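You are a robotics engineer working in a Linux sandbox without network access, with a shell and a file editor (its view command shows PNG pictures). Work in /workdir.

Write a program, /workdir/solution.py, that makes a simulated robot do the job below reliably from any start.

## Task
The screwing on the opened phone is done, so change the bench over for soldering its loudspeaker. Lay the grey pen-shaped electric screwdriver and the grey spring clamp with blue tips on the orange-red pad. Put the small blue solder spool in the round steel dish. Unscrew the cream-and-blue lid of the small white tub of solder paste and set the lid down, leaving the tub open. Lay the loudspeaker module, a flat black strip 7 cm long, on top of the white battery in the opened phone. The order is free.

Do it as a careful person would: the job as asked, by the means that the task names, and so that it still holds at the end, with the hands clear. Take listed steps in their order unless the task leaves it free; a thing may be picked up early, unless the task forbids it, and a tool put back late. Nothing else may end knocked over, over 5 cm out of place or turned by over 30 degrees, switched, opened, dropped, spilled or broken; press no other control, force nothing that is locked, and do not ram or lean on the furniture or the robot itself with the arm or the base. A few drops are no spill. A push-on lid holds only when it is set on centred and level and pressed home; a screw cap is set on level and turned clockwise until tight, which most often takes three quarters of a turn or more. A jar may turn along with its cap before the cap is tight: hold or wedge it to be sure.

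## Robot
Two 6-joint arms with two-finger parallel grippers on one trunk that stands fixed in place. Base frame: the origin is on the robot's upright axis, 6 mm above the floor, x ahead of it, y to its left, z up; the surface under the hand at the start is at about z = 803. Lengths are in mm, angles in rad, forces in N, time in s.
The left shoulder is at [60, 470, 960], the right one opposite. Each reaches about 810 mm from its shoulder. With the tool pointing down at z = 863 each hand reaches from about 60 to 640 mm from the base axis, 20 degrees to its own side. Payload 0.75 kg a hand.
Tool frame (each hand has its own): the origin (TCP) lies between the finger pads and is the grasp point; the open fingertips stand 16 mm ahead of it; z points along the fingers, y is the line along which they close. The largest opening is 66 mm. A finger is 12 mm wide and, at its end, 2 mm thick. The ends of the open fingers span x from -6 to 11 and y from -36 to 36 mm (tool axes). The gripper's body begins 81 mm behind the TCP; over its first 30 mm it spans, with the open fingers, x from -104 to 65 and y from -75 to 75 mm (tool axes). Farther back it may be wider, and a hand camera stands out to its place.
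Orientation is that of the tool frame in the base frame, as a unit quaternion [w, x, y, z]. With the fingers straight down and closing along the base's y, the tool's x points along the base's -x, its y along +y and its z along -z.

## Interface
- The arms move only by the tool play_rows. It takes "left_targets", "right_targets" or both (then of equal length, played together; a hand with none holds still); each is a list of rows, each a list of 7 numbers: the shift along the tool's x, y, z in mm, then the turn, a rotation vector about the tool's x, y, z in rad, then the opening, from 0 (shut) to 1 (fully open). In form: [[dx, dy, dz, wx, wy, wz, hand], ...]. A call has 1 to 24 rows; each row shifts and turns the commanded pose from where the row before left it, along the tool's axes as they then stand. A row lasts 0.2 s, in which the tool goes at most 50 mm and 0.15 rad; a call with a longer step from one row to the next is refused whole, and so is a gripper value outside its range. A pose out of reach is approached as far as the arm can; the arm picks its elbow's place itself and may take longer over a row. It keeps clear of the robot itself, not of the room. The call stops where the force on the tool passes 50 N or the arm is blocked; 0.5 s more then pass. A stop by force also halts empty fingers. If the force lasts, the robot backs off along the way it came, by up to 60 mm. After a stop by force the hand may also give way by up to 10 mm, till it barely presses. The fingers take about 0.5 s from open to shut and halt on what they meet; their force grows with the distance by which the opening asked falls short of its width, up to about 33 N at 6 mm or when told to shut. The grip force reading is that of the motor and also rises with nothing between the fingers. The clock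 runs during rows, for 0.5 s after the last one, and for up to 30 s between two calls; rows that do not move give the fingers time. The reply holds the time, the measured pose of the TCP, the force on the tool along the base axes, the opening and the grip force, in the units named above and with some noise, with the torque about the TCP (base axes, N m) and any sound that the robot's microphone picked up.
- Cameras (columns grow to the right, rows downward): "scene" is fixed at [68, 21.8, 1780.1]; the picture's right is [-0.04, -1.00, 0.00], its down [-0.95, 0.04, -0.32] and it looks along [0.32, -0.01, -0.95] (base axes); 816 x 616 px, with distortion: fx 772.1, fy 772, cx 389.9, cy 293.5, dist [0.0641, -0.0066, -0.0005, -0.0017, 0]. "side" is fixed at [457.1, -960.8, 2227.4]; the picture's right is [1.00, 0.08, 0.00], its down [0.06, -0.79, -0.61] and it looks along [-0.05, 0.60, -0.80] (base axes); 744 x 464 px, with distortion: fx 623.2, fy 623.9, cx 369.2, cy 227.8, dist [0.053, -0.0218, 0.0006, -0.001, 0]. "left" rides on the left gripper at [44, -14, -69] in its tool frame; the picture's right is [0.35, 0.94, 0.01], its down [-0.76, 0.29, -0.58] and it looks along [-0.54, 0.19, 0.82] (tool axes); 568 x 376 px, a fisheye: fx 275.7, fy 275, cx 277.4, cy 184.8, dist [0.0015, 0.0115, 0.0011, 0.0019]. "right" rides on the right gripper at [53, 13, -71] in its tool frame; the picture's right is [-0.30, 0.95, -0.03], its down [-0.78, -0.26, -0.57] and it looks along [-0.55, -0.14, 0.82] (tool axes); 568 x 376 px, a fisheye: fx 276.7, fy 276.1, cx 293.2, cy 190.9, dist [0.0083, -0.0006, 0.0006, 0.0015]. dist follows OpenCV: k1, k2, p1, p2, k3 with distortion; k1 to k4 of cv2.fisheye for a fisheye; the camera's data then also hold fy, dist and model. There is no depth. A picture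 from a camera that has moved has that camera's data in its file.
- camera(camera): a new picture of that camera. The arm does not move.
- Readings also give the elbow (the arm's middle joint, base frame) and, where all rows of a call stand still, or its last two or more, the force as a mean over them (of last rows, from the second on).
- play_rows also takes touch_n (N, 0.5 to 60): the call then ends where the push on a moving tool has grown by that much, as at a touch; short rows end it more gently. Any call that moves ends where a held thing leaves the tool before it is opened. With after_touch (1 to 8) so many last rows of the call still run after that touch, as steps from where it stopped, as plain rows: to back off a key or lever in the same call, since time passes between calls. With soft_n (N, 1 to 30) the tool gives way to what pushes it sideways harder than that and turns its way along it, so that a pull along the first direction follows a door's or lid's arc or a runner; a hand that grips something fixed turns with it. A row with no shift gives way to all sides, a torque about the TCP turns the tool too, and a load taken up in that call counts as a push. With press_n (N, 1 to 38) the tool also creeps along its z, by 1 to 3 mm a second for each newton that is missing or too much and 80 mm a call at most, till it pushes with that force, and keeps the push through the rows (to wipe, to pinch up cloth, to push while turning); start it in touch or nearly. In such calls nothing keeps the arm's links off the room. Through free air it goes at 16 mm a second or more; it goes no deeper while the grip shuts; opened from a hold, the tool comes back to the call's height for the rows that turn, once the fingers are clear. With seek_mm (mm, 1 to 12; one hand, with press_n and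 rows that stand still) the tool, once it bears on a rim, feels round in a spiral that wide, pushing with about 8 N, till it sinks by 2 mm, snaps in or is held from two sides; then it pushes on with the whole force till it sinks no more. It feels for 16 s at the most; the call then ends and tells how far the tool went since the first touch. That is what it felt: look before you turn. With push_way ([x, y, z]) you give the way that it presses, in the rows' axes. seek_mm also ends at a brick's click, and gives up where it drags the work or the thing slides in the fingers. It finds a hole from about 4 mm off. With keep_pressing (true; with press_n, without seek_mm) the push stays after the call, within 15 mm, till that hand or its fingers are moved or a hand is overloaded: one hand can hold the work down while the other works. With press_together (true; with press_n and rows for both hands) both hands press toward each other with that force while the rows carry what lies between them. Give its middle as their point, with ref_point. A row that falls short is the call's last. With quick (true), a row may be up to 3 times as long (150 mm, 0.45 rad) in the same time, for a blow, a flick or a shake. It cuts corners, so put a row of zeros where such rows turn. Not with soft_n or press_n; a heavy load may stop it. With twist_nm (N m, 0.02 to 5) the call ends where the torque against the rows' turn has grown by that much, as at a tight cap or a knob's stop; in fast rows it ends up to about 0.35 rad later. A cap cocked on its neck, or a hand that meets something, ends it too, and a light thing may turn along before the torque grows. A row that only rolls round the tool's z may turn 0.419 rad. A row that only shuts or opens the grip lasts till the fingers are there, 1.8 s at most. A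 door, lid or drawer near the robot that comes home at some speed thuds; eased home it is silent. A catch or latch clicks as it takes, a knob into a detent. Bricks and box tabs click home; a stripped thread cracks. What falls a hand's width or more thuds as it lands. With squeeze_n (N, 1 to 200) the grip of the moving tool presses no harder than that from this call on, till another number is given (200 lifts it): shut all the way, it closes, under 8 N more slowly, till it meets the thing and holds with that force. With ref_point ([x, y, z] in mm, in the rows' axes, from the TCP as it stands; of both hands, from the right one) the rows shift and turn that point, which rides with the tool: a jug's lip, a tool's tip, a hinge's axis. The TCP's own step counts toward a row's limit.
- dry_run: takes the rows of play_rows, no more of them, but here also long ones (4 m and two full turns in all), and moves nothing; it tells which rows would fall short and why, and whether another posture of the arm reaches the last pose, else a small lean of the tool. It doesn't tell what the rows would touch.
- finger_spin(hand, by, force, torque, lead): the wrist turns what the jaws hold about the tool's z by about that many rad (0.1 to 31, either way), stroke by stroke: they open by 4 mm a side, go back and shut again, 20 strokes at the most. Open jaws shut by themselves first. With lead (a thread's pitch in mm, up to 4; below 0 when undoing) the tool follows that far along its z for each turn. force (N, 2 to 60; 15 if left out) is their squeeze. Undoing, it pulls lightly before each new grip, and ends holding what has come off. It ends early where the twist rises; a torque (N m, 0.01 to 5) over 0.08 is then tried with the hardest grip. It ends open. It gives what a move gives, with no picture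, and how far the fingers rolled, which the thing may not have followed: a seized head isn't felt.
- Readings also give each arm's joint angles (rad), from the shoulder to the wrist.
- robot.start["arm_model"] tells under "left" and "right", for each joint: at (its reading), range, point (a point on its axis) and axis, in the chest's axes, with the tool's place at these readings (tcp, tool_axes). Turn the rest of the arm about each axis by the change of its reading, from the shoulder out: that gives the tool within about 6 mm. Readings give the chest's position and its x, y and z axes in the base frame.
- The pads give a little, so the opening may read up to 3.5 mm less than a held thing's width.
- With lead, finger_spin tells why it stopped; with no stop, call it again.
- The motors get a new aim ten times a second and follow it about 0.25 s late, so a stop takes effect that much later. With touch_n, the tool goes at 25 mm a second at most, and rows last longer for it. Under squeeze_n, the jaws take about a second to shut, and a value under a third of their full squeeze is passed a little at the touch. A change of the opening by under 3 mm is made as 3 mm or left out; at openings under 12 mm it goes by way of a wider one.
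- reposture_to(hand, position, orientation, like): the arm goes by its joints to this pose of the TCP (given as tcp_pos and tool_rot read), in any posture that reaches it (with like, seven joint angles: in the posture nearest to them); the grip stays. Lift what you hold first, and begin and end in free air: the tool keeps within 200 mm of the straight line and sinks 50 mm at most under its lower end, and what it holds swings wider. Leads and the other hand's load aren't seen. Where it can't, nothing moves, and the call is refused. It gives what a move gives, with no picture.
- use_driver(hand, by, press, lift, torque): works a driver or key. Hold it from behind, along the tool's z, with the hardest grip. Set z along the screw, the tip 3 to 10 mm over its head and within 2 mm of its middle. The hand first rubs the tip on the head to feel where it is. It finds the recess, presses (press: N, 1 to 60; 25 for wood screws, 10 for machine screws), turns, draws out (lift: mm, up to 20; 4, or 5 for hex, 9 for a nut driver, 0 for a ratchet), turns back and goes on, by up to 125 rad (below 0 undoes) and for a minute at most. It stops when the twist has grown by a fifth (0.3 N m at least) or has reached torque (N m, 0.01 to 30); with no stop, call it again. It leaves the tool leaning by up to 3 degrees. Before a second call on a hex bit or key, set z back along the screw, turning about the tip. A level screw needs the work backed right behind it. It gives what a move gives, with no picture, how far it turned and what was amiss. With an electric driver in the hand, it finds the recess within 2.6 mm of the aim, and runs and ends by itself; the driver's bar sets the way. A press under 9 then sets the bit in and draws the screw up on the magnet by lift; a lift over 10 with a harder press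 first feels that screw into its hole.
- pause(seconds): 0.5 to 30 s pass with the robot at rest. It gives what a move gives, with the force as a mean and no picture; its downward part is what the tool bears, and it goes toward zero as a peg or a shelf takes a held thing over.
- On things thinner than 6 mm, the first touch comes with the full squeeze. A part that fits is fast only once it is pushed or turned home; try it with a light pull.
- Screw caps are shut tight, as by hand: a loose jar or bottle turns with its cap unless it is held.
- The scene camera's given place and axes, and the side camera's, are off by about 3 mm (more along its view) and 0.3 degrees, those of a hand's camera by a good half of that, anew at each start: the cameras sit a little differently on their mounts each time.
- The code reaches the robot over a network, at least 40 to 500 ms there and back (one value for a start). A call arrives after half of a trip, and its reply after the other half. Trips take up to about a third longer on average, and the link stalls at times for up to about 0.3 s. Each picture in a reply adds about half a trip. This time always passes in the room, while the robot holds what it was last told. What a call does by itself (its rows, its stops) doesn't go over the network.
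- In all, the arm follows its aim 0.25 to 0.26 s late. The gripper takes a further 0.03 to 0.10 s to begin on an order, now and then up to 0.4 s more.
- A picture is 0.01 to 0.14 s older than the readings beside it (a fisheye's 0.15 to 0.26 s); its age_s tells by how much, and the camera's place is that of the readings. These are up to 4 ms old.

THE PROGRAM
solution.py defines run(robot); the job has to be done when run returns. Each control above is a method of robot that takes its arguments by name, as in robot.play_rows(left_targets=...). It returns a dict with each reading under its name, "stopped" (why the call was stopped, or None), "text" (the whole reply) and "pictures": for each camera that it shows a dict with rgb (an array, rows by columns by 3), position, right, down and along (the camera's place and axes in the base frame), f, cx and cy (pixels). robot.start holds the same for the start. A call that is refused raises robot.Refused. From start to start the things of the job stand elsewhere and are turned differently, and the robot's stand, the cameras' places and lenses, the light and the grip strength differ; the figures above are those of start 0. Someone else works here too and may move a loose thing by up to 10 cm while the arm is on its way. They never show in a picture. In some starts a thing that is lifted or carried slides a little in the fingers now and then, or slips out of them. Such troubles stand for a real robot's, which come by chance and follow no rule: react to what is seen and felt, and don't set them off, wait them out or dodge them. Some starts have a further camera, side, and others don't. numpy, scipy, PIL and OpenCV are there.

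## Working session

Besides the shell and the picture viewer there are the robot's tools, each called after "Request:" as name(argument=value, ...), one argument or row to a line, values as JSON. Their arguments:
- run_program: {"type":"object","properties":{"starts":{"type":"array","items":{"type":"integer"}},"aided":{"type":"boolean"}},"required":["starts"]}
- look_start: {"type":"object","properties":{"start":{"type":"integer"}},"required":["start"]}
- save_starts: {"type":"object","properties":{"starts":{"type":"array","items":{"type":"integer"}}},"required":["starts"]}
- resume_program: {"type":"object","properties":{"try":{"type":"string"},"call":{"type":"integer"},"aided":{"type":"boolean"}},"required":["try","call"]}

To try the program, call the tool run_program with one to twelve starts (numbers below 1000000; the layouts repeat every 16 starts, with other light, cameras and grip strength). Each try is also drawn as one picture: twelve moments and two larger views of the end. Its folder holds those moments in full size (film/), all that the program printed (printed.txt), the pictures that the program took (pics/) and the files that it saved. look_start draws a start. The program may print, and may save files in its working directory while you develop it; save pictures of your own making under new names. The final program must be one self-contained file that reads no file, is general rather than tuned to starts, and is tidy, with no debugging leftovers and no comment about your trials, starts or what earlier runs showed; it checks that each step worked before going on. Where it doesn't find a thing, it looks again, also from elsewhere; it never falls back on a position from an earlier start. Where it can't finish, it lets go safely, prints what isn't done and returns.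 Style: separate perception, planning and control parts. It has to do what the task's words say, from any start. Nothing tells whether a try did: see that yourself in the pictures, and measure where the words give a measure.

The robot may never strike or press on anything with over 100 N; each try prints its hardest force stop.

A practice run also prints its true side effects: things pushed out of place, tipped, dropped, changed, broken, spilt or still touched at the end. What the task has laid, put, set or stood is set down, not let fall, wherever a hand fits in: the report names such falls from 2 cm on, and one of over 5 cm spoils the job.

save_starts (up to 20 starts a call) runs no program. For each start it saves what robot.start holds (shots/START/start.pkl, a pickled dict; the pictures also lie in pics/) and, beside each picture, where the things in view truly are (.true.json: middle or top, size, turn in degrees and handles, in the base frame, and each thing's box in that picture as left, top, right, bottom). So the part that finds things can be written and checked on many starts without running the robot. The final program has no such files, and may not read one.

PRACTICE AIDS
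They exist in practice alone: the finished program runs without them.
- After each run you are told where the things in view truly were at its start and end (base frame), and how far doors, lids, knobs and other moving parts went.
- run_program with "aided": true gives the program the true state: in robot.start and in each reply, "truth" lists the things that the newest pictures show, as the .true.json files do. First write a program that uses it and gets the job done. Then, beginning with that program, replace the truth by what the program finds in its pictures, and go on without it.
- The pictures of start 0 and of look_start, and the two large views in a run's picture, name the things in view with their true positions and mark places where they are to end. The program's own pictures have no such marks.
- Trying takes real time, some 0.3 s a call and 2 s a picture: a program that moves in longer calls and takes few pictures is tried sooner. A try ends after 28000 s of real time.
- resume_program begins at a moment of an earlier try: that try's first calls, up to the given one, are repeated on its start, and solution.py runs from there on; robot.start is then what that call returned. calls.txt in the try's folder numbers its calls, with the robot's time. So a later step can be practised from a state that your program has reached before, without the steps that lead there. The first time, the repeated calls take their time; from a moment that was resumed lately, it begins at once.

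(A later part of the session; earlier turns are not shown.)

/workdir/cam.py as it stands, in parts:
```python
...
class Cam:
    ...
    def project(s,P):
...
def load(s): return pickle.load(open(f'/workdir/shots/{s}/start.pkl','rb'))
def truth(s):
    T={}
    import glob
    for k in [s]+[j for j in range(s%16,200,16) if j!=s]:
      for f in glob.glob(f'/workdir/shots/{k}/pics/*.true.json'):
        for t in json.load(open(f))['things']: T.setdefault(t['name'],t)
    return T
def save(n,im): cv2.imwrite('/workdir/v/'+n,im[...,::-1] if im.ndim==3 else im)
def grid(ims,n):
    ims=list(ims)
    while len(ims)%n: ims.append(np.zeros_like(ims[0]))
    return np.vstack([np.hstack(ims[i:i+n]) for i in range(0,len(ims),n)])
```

View /workdir/v/raw.jpg

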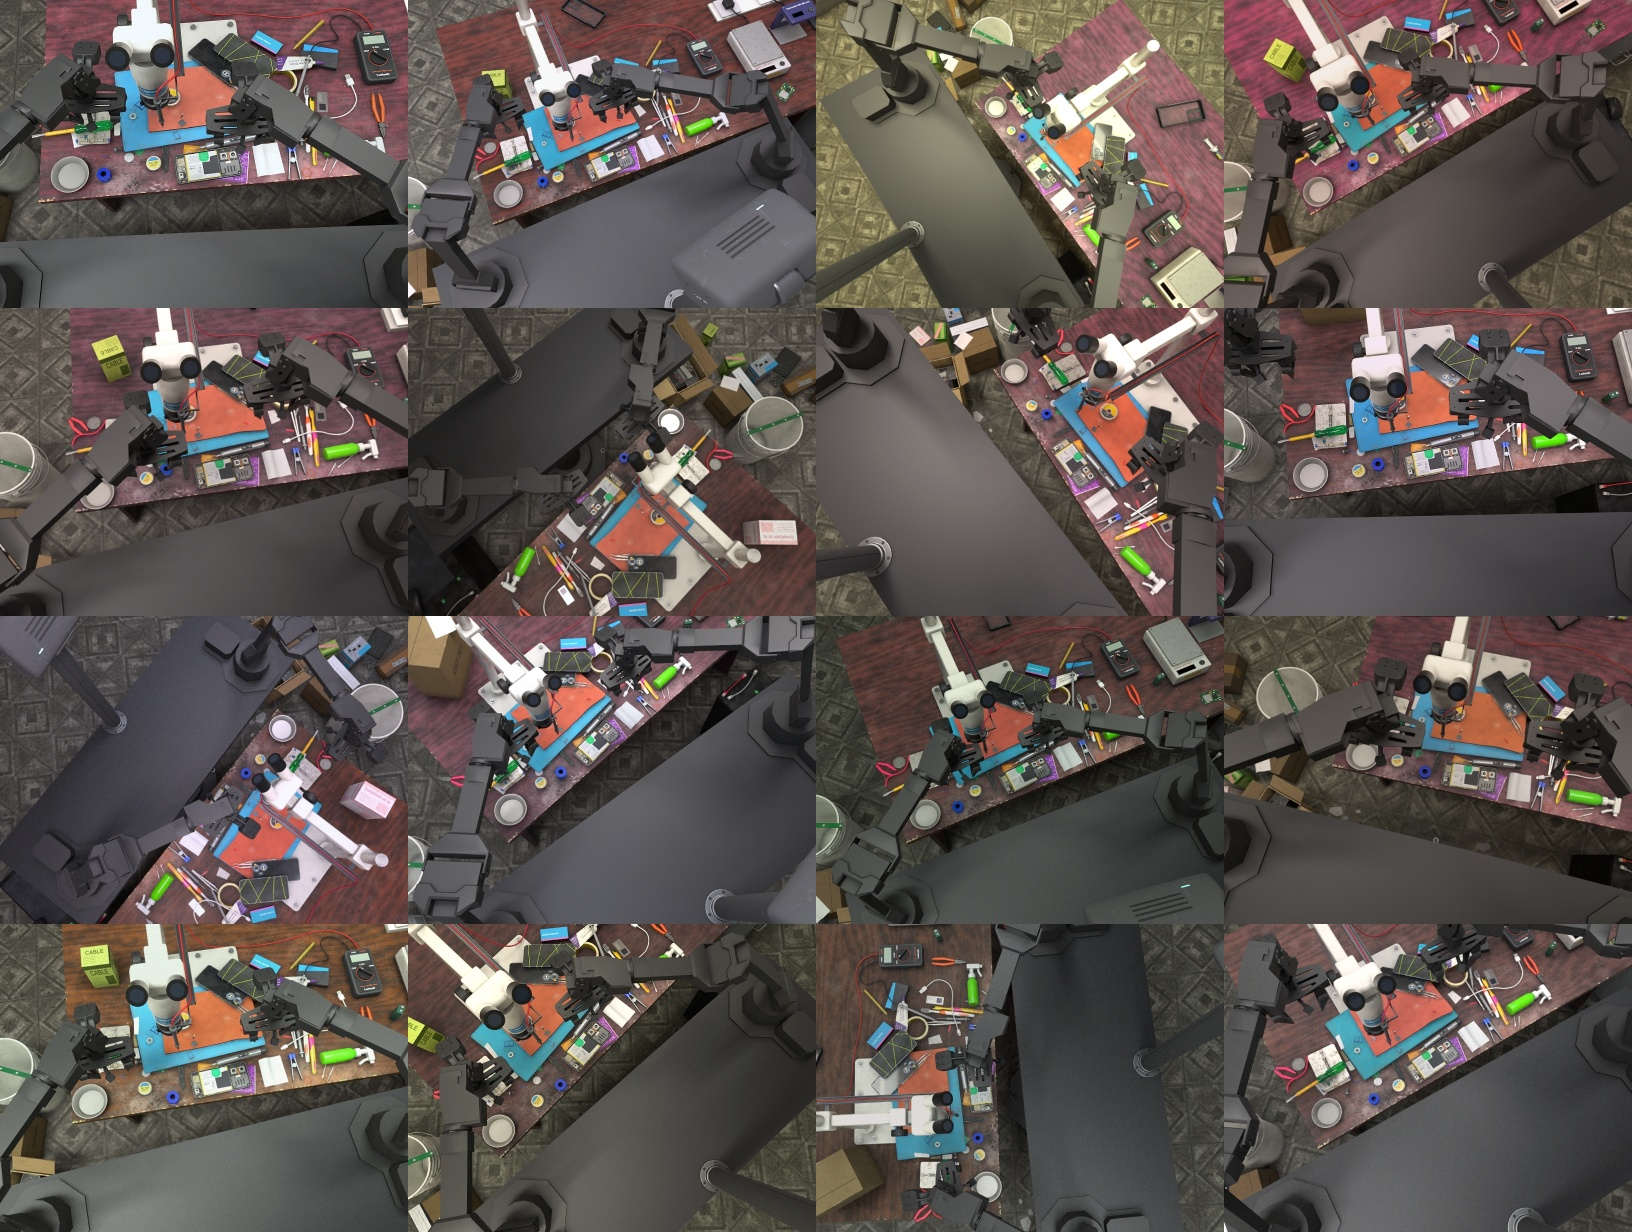

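View /workdir/v/o0.png

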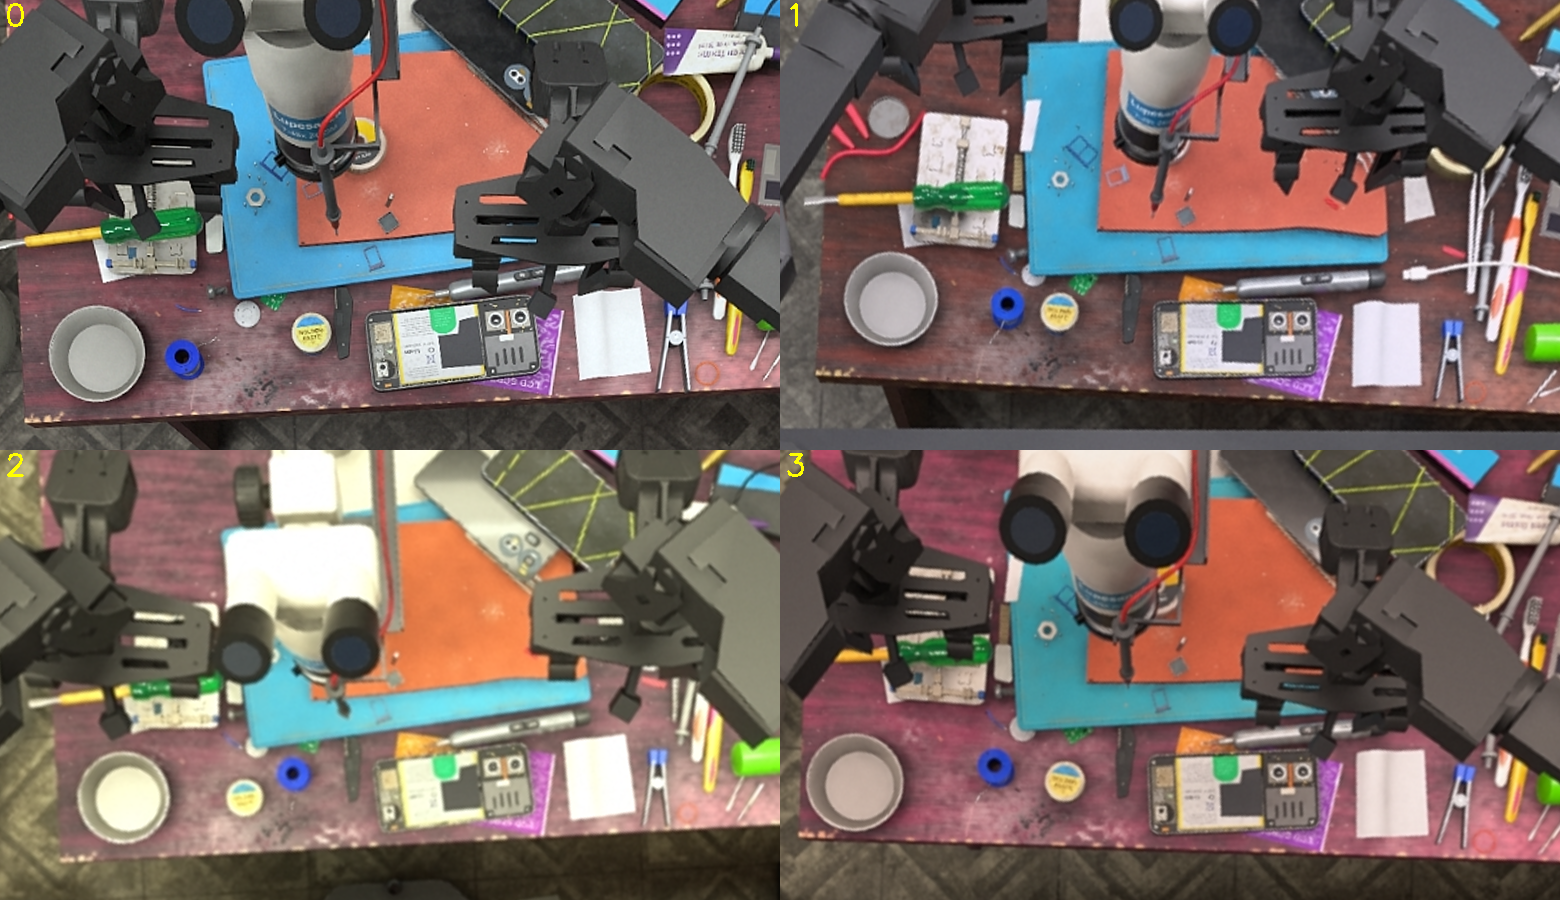

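View /workdir/v/o4.png

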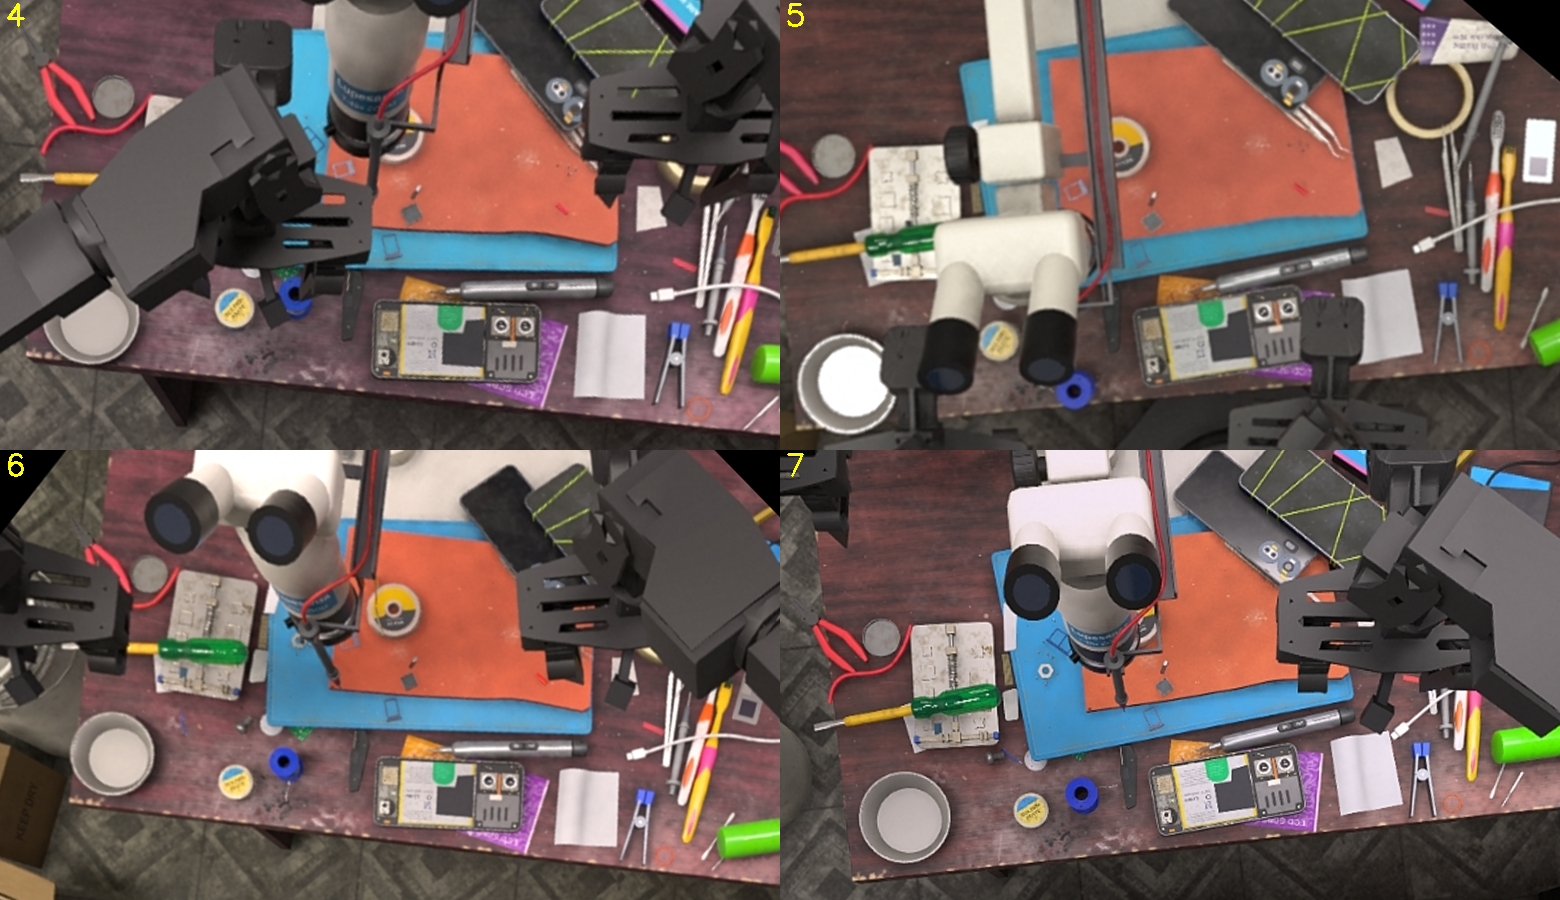

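View /workdir/v/o8.png

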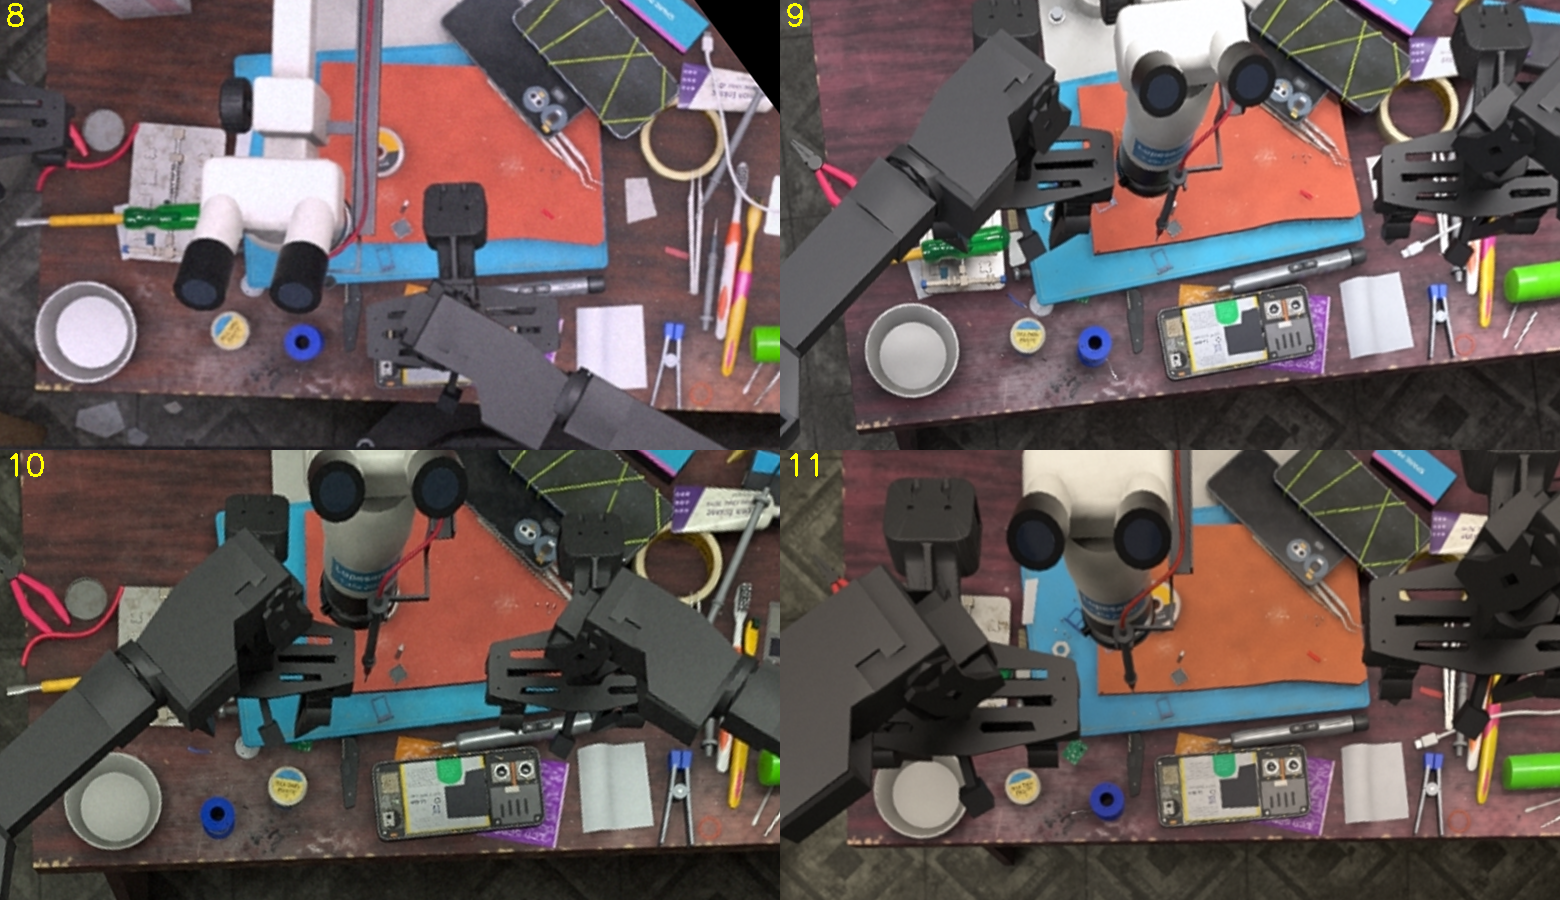

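View /workdir/v/o12.png

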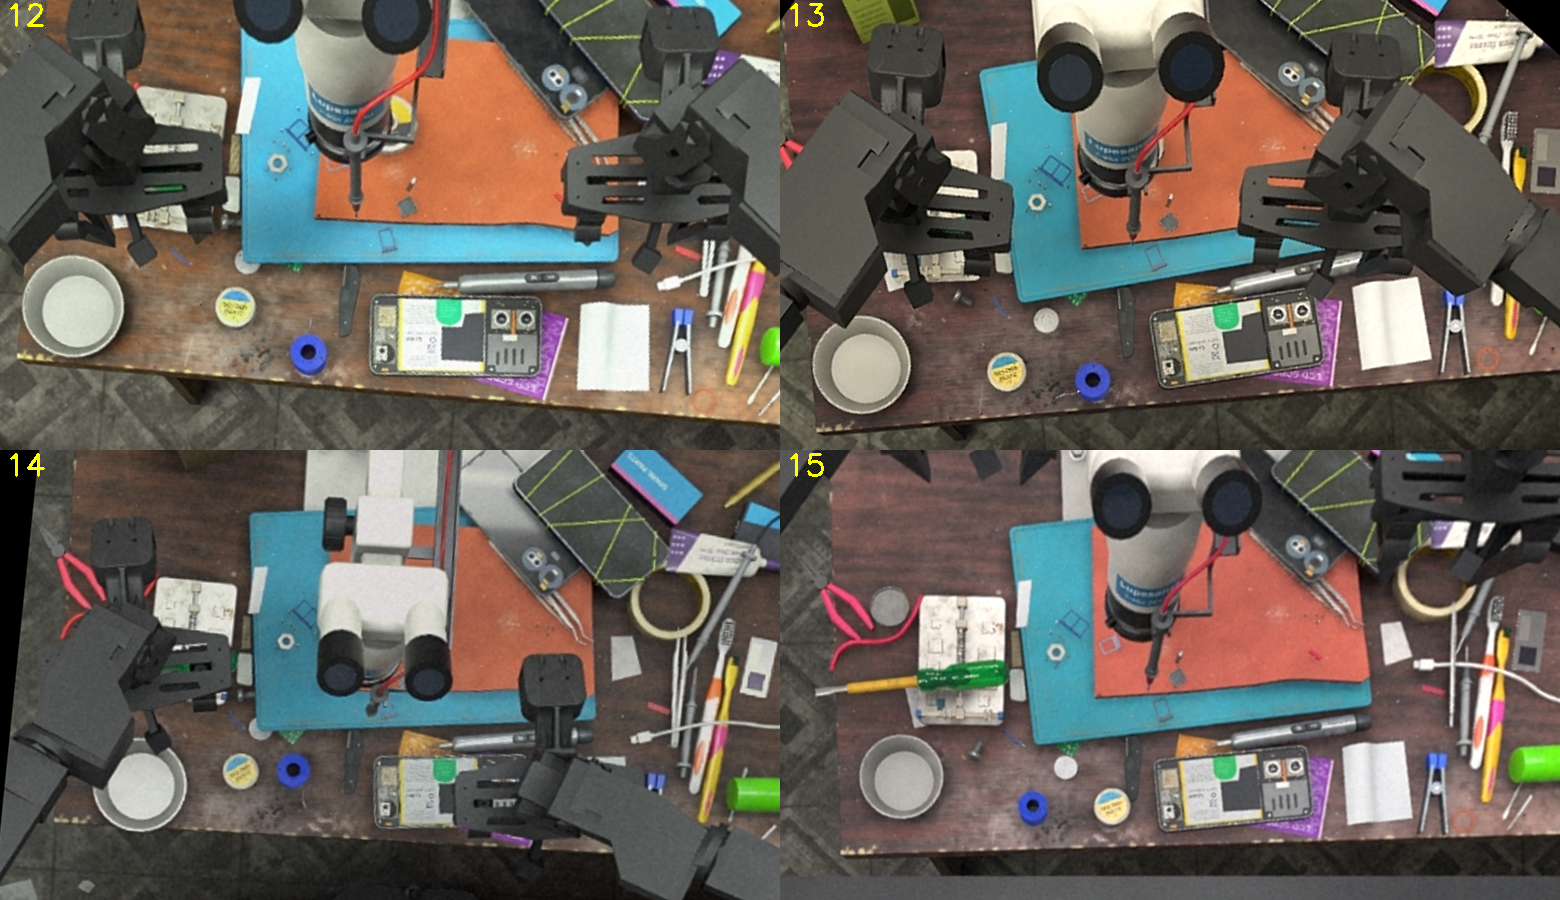

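```bash
cd /workdir; cat > t3.py <<'E'
from cam import *
save('side.jpg',grid([load(s)['pictures']['side']['rgb'] for s in [1,2,3,4,5,6]],2))
save('hand.jpg',grid([load(s)['pictures'][c]['rgb'] for c in ['left','right'] for s in [1,6,14]],3))
for s in range(20):
    d=load(s);T=truth(s)
    print(s,d['pictures']['side']['position'], T['solder paste tub']['foot_top_z'][0], T['heat pad']['size'][0]/297, (T['solder paste tub']['foot_top_z'][0]+6)/T['heat pad']['size'][0]*280)
E
python3 t3.py
```

```text
0 [ 457.1 -960.8 2227.4] 803.0 1.0 762.6936026936028
1 [ 867.2   38.4 1602.8] 774.0 0.9663299663299664 760.9756097560976
2 [ 900.5 -395.1 1334.4] 740.0 0.9158249158249159 767.9411764705883
3 [-227.3  479.2 1497.1] 814.0 1.0033670033670035 770.4697986577181
4 [ 327.7  697.3 1417.7] 798.0 0.9932659932659933 763.1186440677966
5 [ 765.4 -507.8 1509. ] 812.0 1.0067340067340067 766.0200668896321
6 [1472.7  -87.2 1963.8] 698.0 0.8720538720538721 761.081081081081
7 [  810.7 -1021.5  1910. ] 709.0 0.8821548821548821 764.1221374045801
8 [-595.5 1038.3 1895.6] 794.0 0.9764309764309764 772.4137931034484
9 [ 226.  -645.  1332.3] 728.0 0.8922558922558923 775.5471698113207
10 [ 519.1 -461.1 1650.8] 804.0 0.9932659932659933 768.8135593220338
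11 [ 474.7  582.7 1454. ] 718.0 0.8888888888888888 767.8787878787878
12 [-124.5 -877.5 2241.9] 815.0 1.0101010101010102 766.2666666666667
13 [ 127.  -460.6 1608. ] 797.0 0.9865319865319865 767.3720136518772
14 [ 522.7 -660.1 1313.2] 735.0 0.9090909090909091 768.4444444444445
15 [-131.  -485.8 1424.3] 749.0 0.9158249158249159 777.2058823529412
16 [ 958.5  351.7 1524.4] 803.0 1.0 762.6936026936028
17 [ 255.  -666.1 1443.5] 774.0 0.9663299663299664 760.9756097560976
18 [ 417.1 -711.3 1310.6] 740.0 0.9158249158249159 767.9411764705883
19 [-171.8  467.4 1559.2] 814.0 1.0033670033670035 770.4697986577181
```

View /workdir/v/side.jpg

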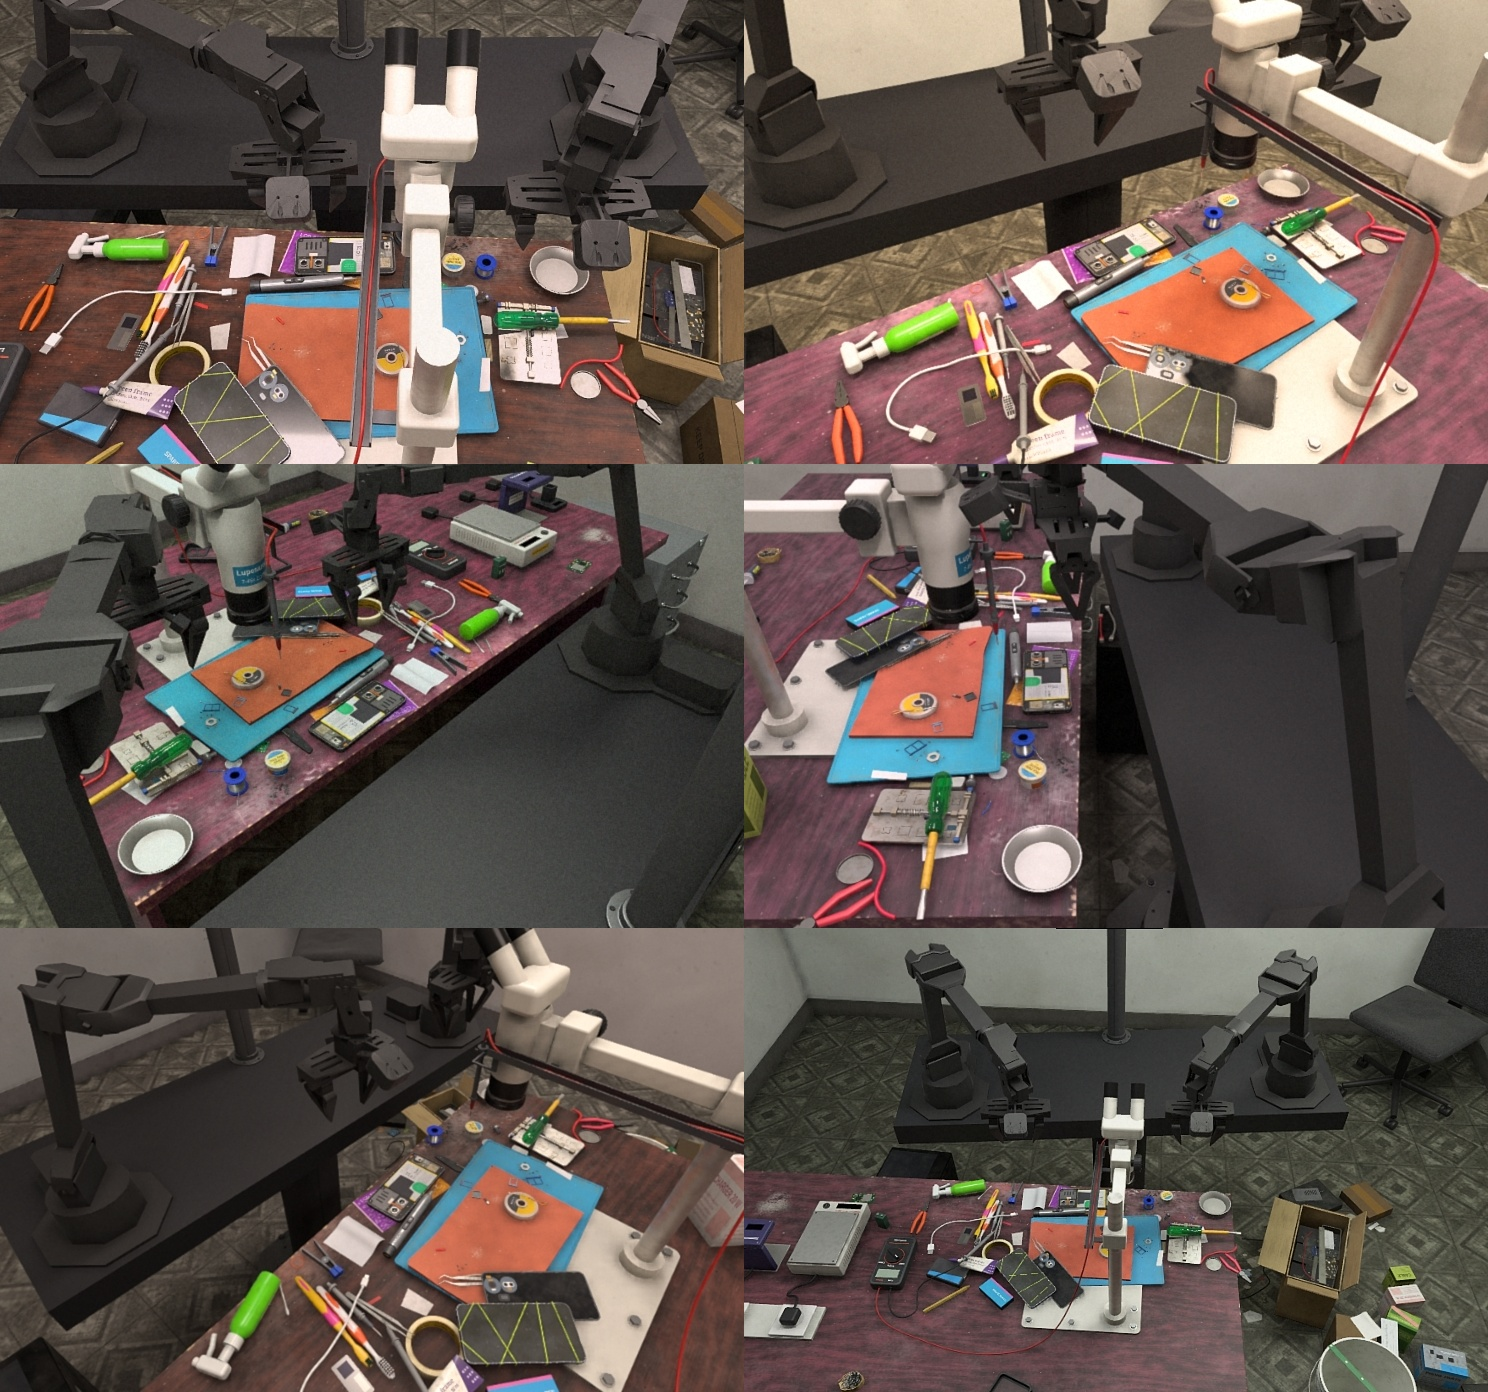

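View /workdir/v/hand.jpg

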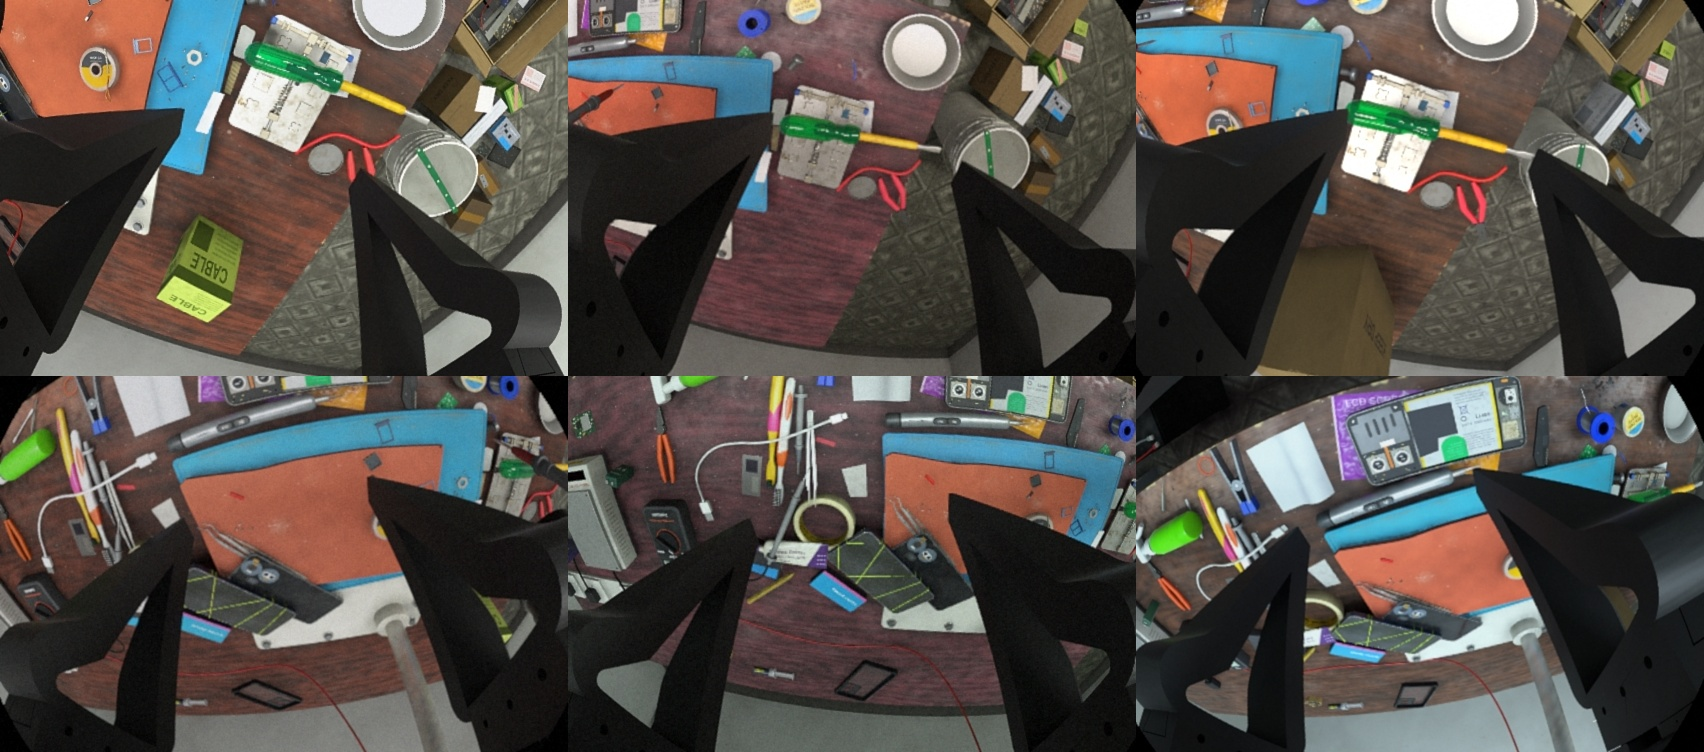

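```bash
cd /workdir; cat >> cam.py <<'E'
def bench(s):
    T=truth(s)
    sc=(T['red test probe']['centre'][2]-T['solder paste tub']['foot_top_z'][0])/224.
    a=np.array(T['heat pad']['centre'][:2]);b=np.array(T['red test probe']['centre'][:2])
    yaw=np.radians(T['heat pad']['yaw']+90)
    R=np.array([[np.cos(yaw),-np.sin(yaw),0],[np.sin(yaw),np.cos(yaw),0],[0,0,1]])
    return np.array([a[0],a[1],T['solder paste tub']['foot_top_z'][0]]),R,sc
from scipy.spatial.transform import Rotation as Rot
def q2R(q): return Rot.from_quat([q[1],q[2],q[3],q[0]]).as_matrix()
E
cat > t4.py <<'E'
from cam import *
np.set_printoptions(suppress=True,linewidth=200,precision=1)
for s in range(16):
    o,R,sc=bench(s);T=truth(s)
    print(s,round(sc,3),round(o[2]-sc*806),*[(((np.array(T[n].get('centre',T[n].get('top')))-o)@R)/sc).round().astype(int) if n in T else None for n in ['red test probe','microscope head','electric screwdriver','loudspeaker module','phone battery','spring clamp','solder paste tub','solder spool','parts dish']])
for s in range(20):
    d=load(s);out=[]
    for h in['left','right']:
        R=q2R(d[h+'_tool_rot']);p=d['pictures'][h]
        out+=[(p['position']-d[h+'_tcp_pos'])@R,(p['along']@R*100).round()]
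    print(s,*out)
E
python3 t4.py
python3 - <<'E'
import sys; sys.path.insert(0,'/workdir')
from cam import *
a=load(2)['pictures']['side']['rgb'][0:200,230:560]
b=load(5)['pictures']['side']['rgb'][0:200,270:600]
c=load(4)['pictures']['side']['rgb'][0:200,70:400]
d=load(3)['pictures']['side']['rgb'][0:200,100:430]
save('h.jpg',cv2.resize((255*(grid([a,b,c,d],2)/255.)**.6).astype(np.uint8),None,fx=2.4,fy=2.4,interpolation=cv2.INTER_CUBIC))
E
```

```text
0 1.0 -3 [-138  103  224] [-93 112 353] [-136  -73    9] [-166  110    2] [-195   15    7] [-209 -214    7] [-180  141    9] [-193  258   13] [-189  354    2]
1 0.964 -3 [-139  102  224] [-95 110 353] [-135  -76    9] [-169  107    2] [-197   13    7] [-205 -223    6] [-183  181    9] [-189  241   13] [-179  356    2]
2 0.92 -1 [-138  101  224] [-94 109 352] [-135  -76   10] [-169  106    2] [-195   12    8] [-204 -217    7] [-196  223   10] [-184  172   14] [-190  352    2]
3 1.004 4 [-139  101  224] None [-134  -75   10] [-168  107    2] [-196   11    8] [-199 -222    6] [-193  165    9] [-191  240   14] [-202  371    2]
4 0.991 -1 [-139  102  224] [-95 111 352] [-134  -75    9] [-169  107    1] [-196   13    7] [-194 -219    6] [-190  224    8] [-179  173   13] [-213  366    2]
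5 1.009 -1 [-138  102  224] [-94 111 352] [-135  -75   10] [-168  107    2] [-196   13    8] [-201 -221    6] [-179  218    9] [-231  158   14] [-208  369    2]
6 0.871 -4 [-140  102  224] [-95 111 354] [-135  -76    9] [-169  108    1] [-197   13    7] [-206 -217    6] [-214  239    9] [-198  186   13] [-200  383    1]
7 0.884 -3 [-138  101  224] [-94 110 352] [-134  -75    9] [-167  107    1] [-195   13    7] [-205 -217    6] [-199  220    9] [-186  149   14] [-192  360    2]
8 0.978 6 [-139  102  224] [-94 110 352] [-134  -74   10] [-167  107    2] [-196   12    8] [-204 -217    7] [-186  228    9] [-206  156   15] [-193  375    3]
9 0.893 8 [-139  101  224] [-94 111 353] [-134  -75   10] [-169  108    2] [-196   13    8] [-206 -224    6] [-177  231    9] [-207  154   15] [-181  360    2]
10 0.996 2 [-138  102  224] [-94 111 353] [-135  -74   10] [-167  108    2] [-196   14    8] [-207 -215    7] [-184  172    9] [-203  237   14] [-193  347    2]
11 0.888 2 [-138  103  224] [-94 112 352] [-135  -73    9] [-168  109    2] [-196   16    8] [-208 -215    7] [-194  233    9] [-213  152   15] [-197  345    2]
12 1.009 2 [-138  102  224] None [-135  -74   10] [-168  108    2] [-195   14    8] [-190 -219    6] [-188  217    9] [-216  141   14] [-202  376    2]
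13 0.991 -2 [-137  103  224] [-93 111 351] [-135  -72   10] [-166  109    2] [-195   15    8] [-207 -213    6] [-208  234    9] [-227  161   14] [-189  377    2]
14 0.911 1 [-138  103  224] None [-135  -73   10] [-167  109    1] [-196   14    8] [-208 -215    5] [-187  231    9] [-195  171   14] [-207  340    2]
15 0.915 11 [-137  103  224] [-93 113 352] [-135  -73    9] [-167  110    1] [-195   16    8] [-208 -215    5] [-213  135    9] [-200  221   13] [-171  362    1]
0 [ 43.8 -13.6 -69. ] [-54.  19.  82.] [ 52.7  12.9 -72.1] [-55. -14.  82.]
1 [ 46.7 -11.4 -74.9] [-54.  19.  82.] [ 49.3   9.9 -73.9] [-65. -10.  75.]
2 [ 47.7  -8.8 -73.8] [-52.  18.  83.] [ 45.2   8.1 -71.6] [-58. -17.  80.]
3 [ 48.4 -17.5 -72.8] [-51.  20.  84.] [ 44.5  10.9 -72.7] [-52. -18.  84.]
4 [ 46.4 -11.4 -73.5] [-65.  10.  76.] [ 44.6  14.1 -70.9] [-59. -15.  79.]
5 [ 47.4  -7.4 -70.6] [-56.  22.  79.] [ 49.2   9.8 -75.4] [-54. -12.  83.]
6 [ 44.  -17.7 -71.8] [-53.  11.  84.] [ 52.5  12.7 -74.6] [-59. -14.  79.]
7 [ 48.7 -13.2 -73.8] [-53.  13.  84.] [ 45.2  14.5 -74. ] [-64. -10.  76.]
8 [ 54.5 -14.1 -73.5] [-63.  18.  76.] [ 50.3  12.5 -71.4] [-60. -19.  78.]
9 [ 45.7 -13.7 -71. ] [-61.  19.  77.] [ 46.   15.4 -74.4] [-61. -18.  77.]
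10 [ 49.7 -12.9 -75.2] [-57.  22.  79.] [ 51.8  18.9 -73.3] [-57. -17.  81.]
11 [ 50. -10. -75.] [-58.  16.  80.] [ 53.    9.3 -76.5] [-53. -12.  84.]
12 [ 47.5  -9.9 -74.1] [-64.  15.  75.] [ 46.7   9.3 -70.9] [-55.  -8.  83.]
13 [ 50.  -17.8 -70.9] [-54.  15.  83.] [ 52.   18.6 -76.6] [-53. -18.  83.]
14 [ 43.5 -16.3 -71.2] [-58.   9.  81.] [ 50.5  15.6 -72.5] [-64. -13.  76.]
15 [ 53.5 -13.2 -74.6] [-61.  18.  77.] [ 54.3  11.9 -75.7] [-53. -13.  84.]
16 [ 46.4 -11.2 -72.5] [-60.  17.  78.] [ 50.7  19.2 -70.6] [-54. -11.  83.]
17 [ 52.3 -18.6 -74.8] [-58.  17.  80.] [ 50.1  14.  -76.1] [-56. -13.  82.]
18 [ 50.4 -18.7 -71.4] [-58.  14.  81.] [ 47.2  14.  -73.7] [-58. -22.  79.]
19 [ 41.9 -13.8 -69.2] [-59.  17.  79.] [ 46.1  11.1 -71.2] [-55. -14.  83.]
```

View /workdir/v/h.jpg

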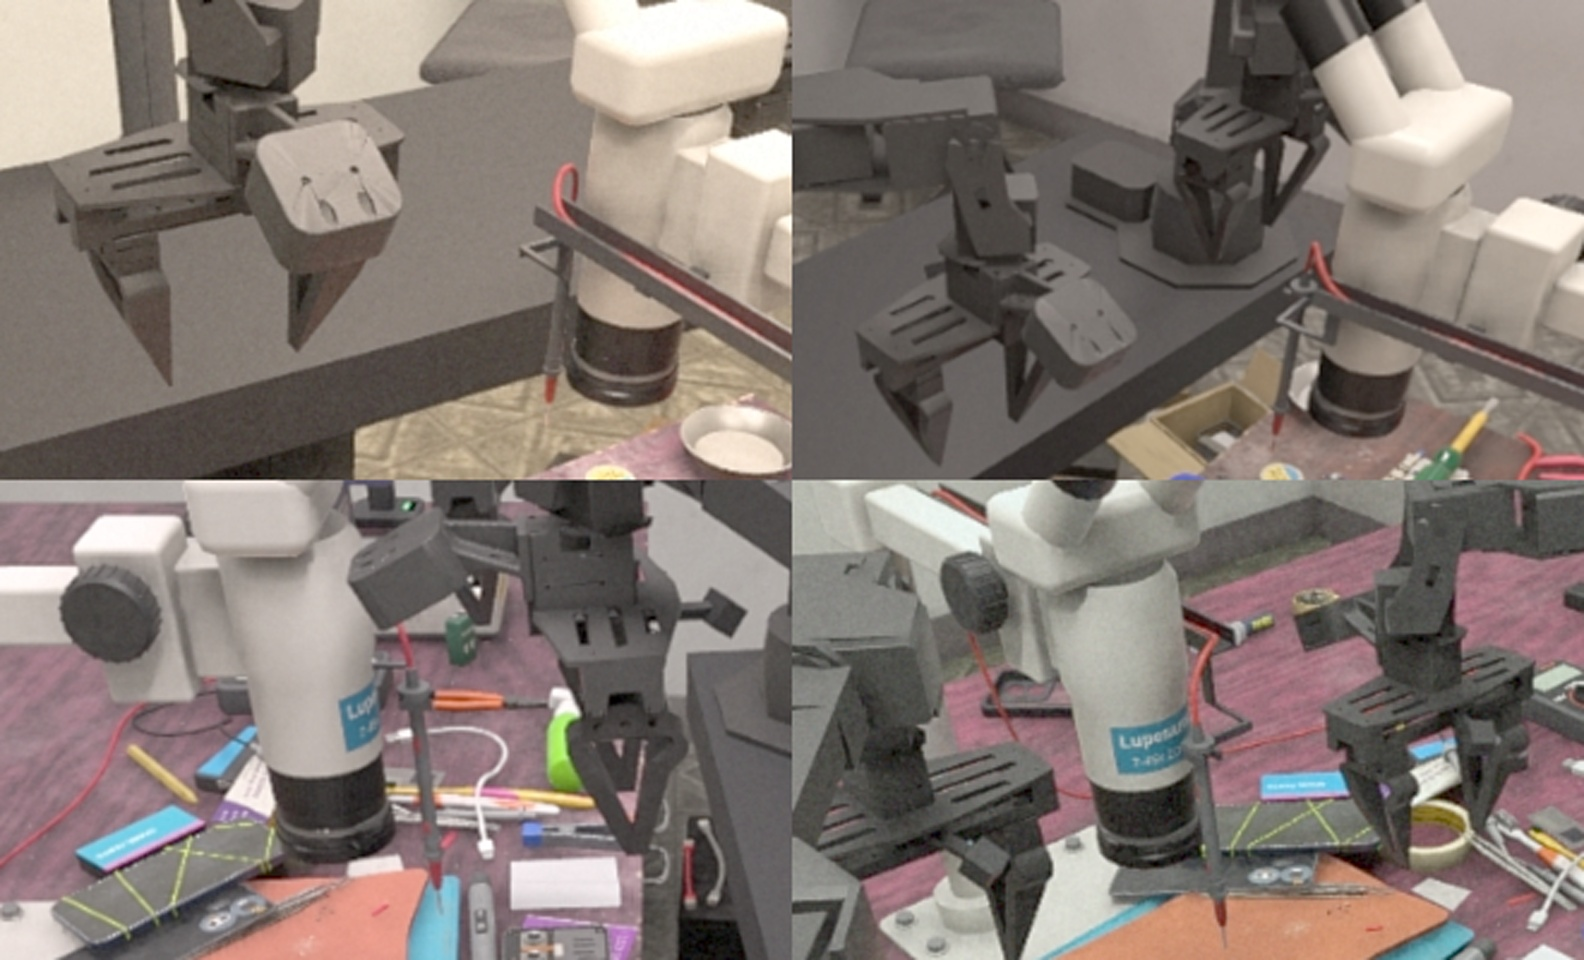

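```bash
cd /workdir; cat > t5.py <<'E'
from cam import *
import sys, itertools
def line(im,c,a,b,col,k,off):
    P=np.linspace(a,b,6);uv=(c.project(P)-off+.5)*k-.5
    cv2.polylines(im,[(uv*16).astype(np.int32)],False,col,1,cv2.LINE_AA,4)
def box(im,c,f,lo,hi,col,k,off):
    C=list(itertools.product(*zip(lo,hi)))
    for a,b in itertools.combinations(C,2):
        if sum(x!=y for x,y in zip(a,b))==1: line(im,c,f(np.array(a)),f(np.array(b)),col,k,off)
def cyl(im,c,f,a,b,r,col,k,off):
    a=np.array(a,float);b=np.array(b,float);n=(b-a)/np.linalg.norm(b-a);u=np.cross(n,[0.1,1,0.3]);u/=np.linalg.norm(u);v=np.cross(n,u)
    t=np.linspace(0,2*np.pi,17)
    for e in(a,b):
        P=[f(e+r*(np.cos(x)*u+np.sin(x)*v)) for x in t]
        for i in range(16): line(im,c,P[i],P[i+1],col,k,off)
HB=[((-14,-62,-98),(36,62,-70)),((-36,-16,-132),(16,16,-95)),((-112,-22,-140),(-60,22,-92)),((-6,-36,10),(11,36,16)),((-22,-60,-66),(24,60,-45))]
MC=[((-92,111,168),(-92,111,222),30),((-92,111,222),(-92,111,340),38),((-138,102,145),(-138,102,303),8),((-105,143,375),(-160,143,455),17),((-105,79,375),(-160,79,455),17)]
MB=[((-120,62,338),(-60,160,385)),((-130,55,290),(150,70,305)),((-55,85,250),(10,140,345))]
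ims=[]
for s,cn in [(int(a[:-1]),{'s':'side','c':'scene'}[a[-1]]) for a in sys.argv[1:]]:
    d=load(s);c=Cam(d['pictures'][cn]);o,R,sc=bench(s)
    f=lambda p:o+R@p*sc
    k=2.5;off=(c.project(f(np.array([-150,60,280])))-[160,120]).astype(int).clip(0,[744-320,464-240])
    im=cv2.resize((255*(c.rgb[off[1]:off[1]+240,off[0]:off[0]+320]/255.)**.6).astype(np.uint8),None,fx=k,fy=k,interpolation=cv2.INTER_CUBIC)
    for a,b,r in MC: cyl(im,c,f,a,b,r,(0,255,0),k,off)
    for a,b in MB: box(im,c,f,a,b,(0,0,255),k,off)
    for h in['right']:
        g=lambda p:np.array(d[h+'_tcp_pos'])+q2R(d[h+'_tool_rot'])@p
        for a,b in HB: box(im,c,g,a,b,(255,255,0),k,off)
    box(im,c,lambda p:p,(-190,-600,783),(190,600,833),(255,0,0),k,off)
    ims.append(im)
save('h.jpg',grid(ims,2))
E
python3 t5.py 4s 14s 10s 11s
```

```text
(no output)
```

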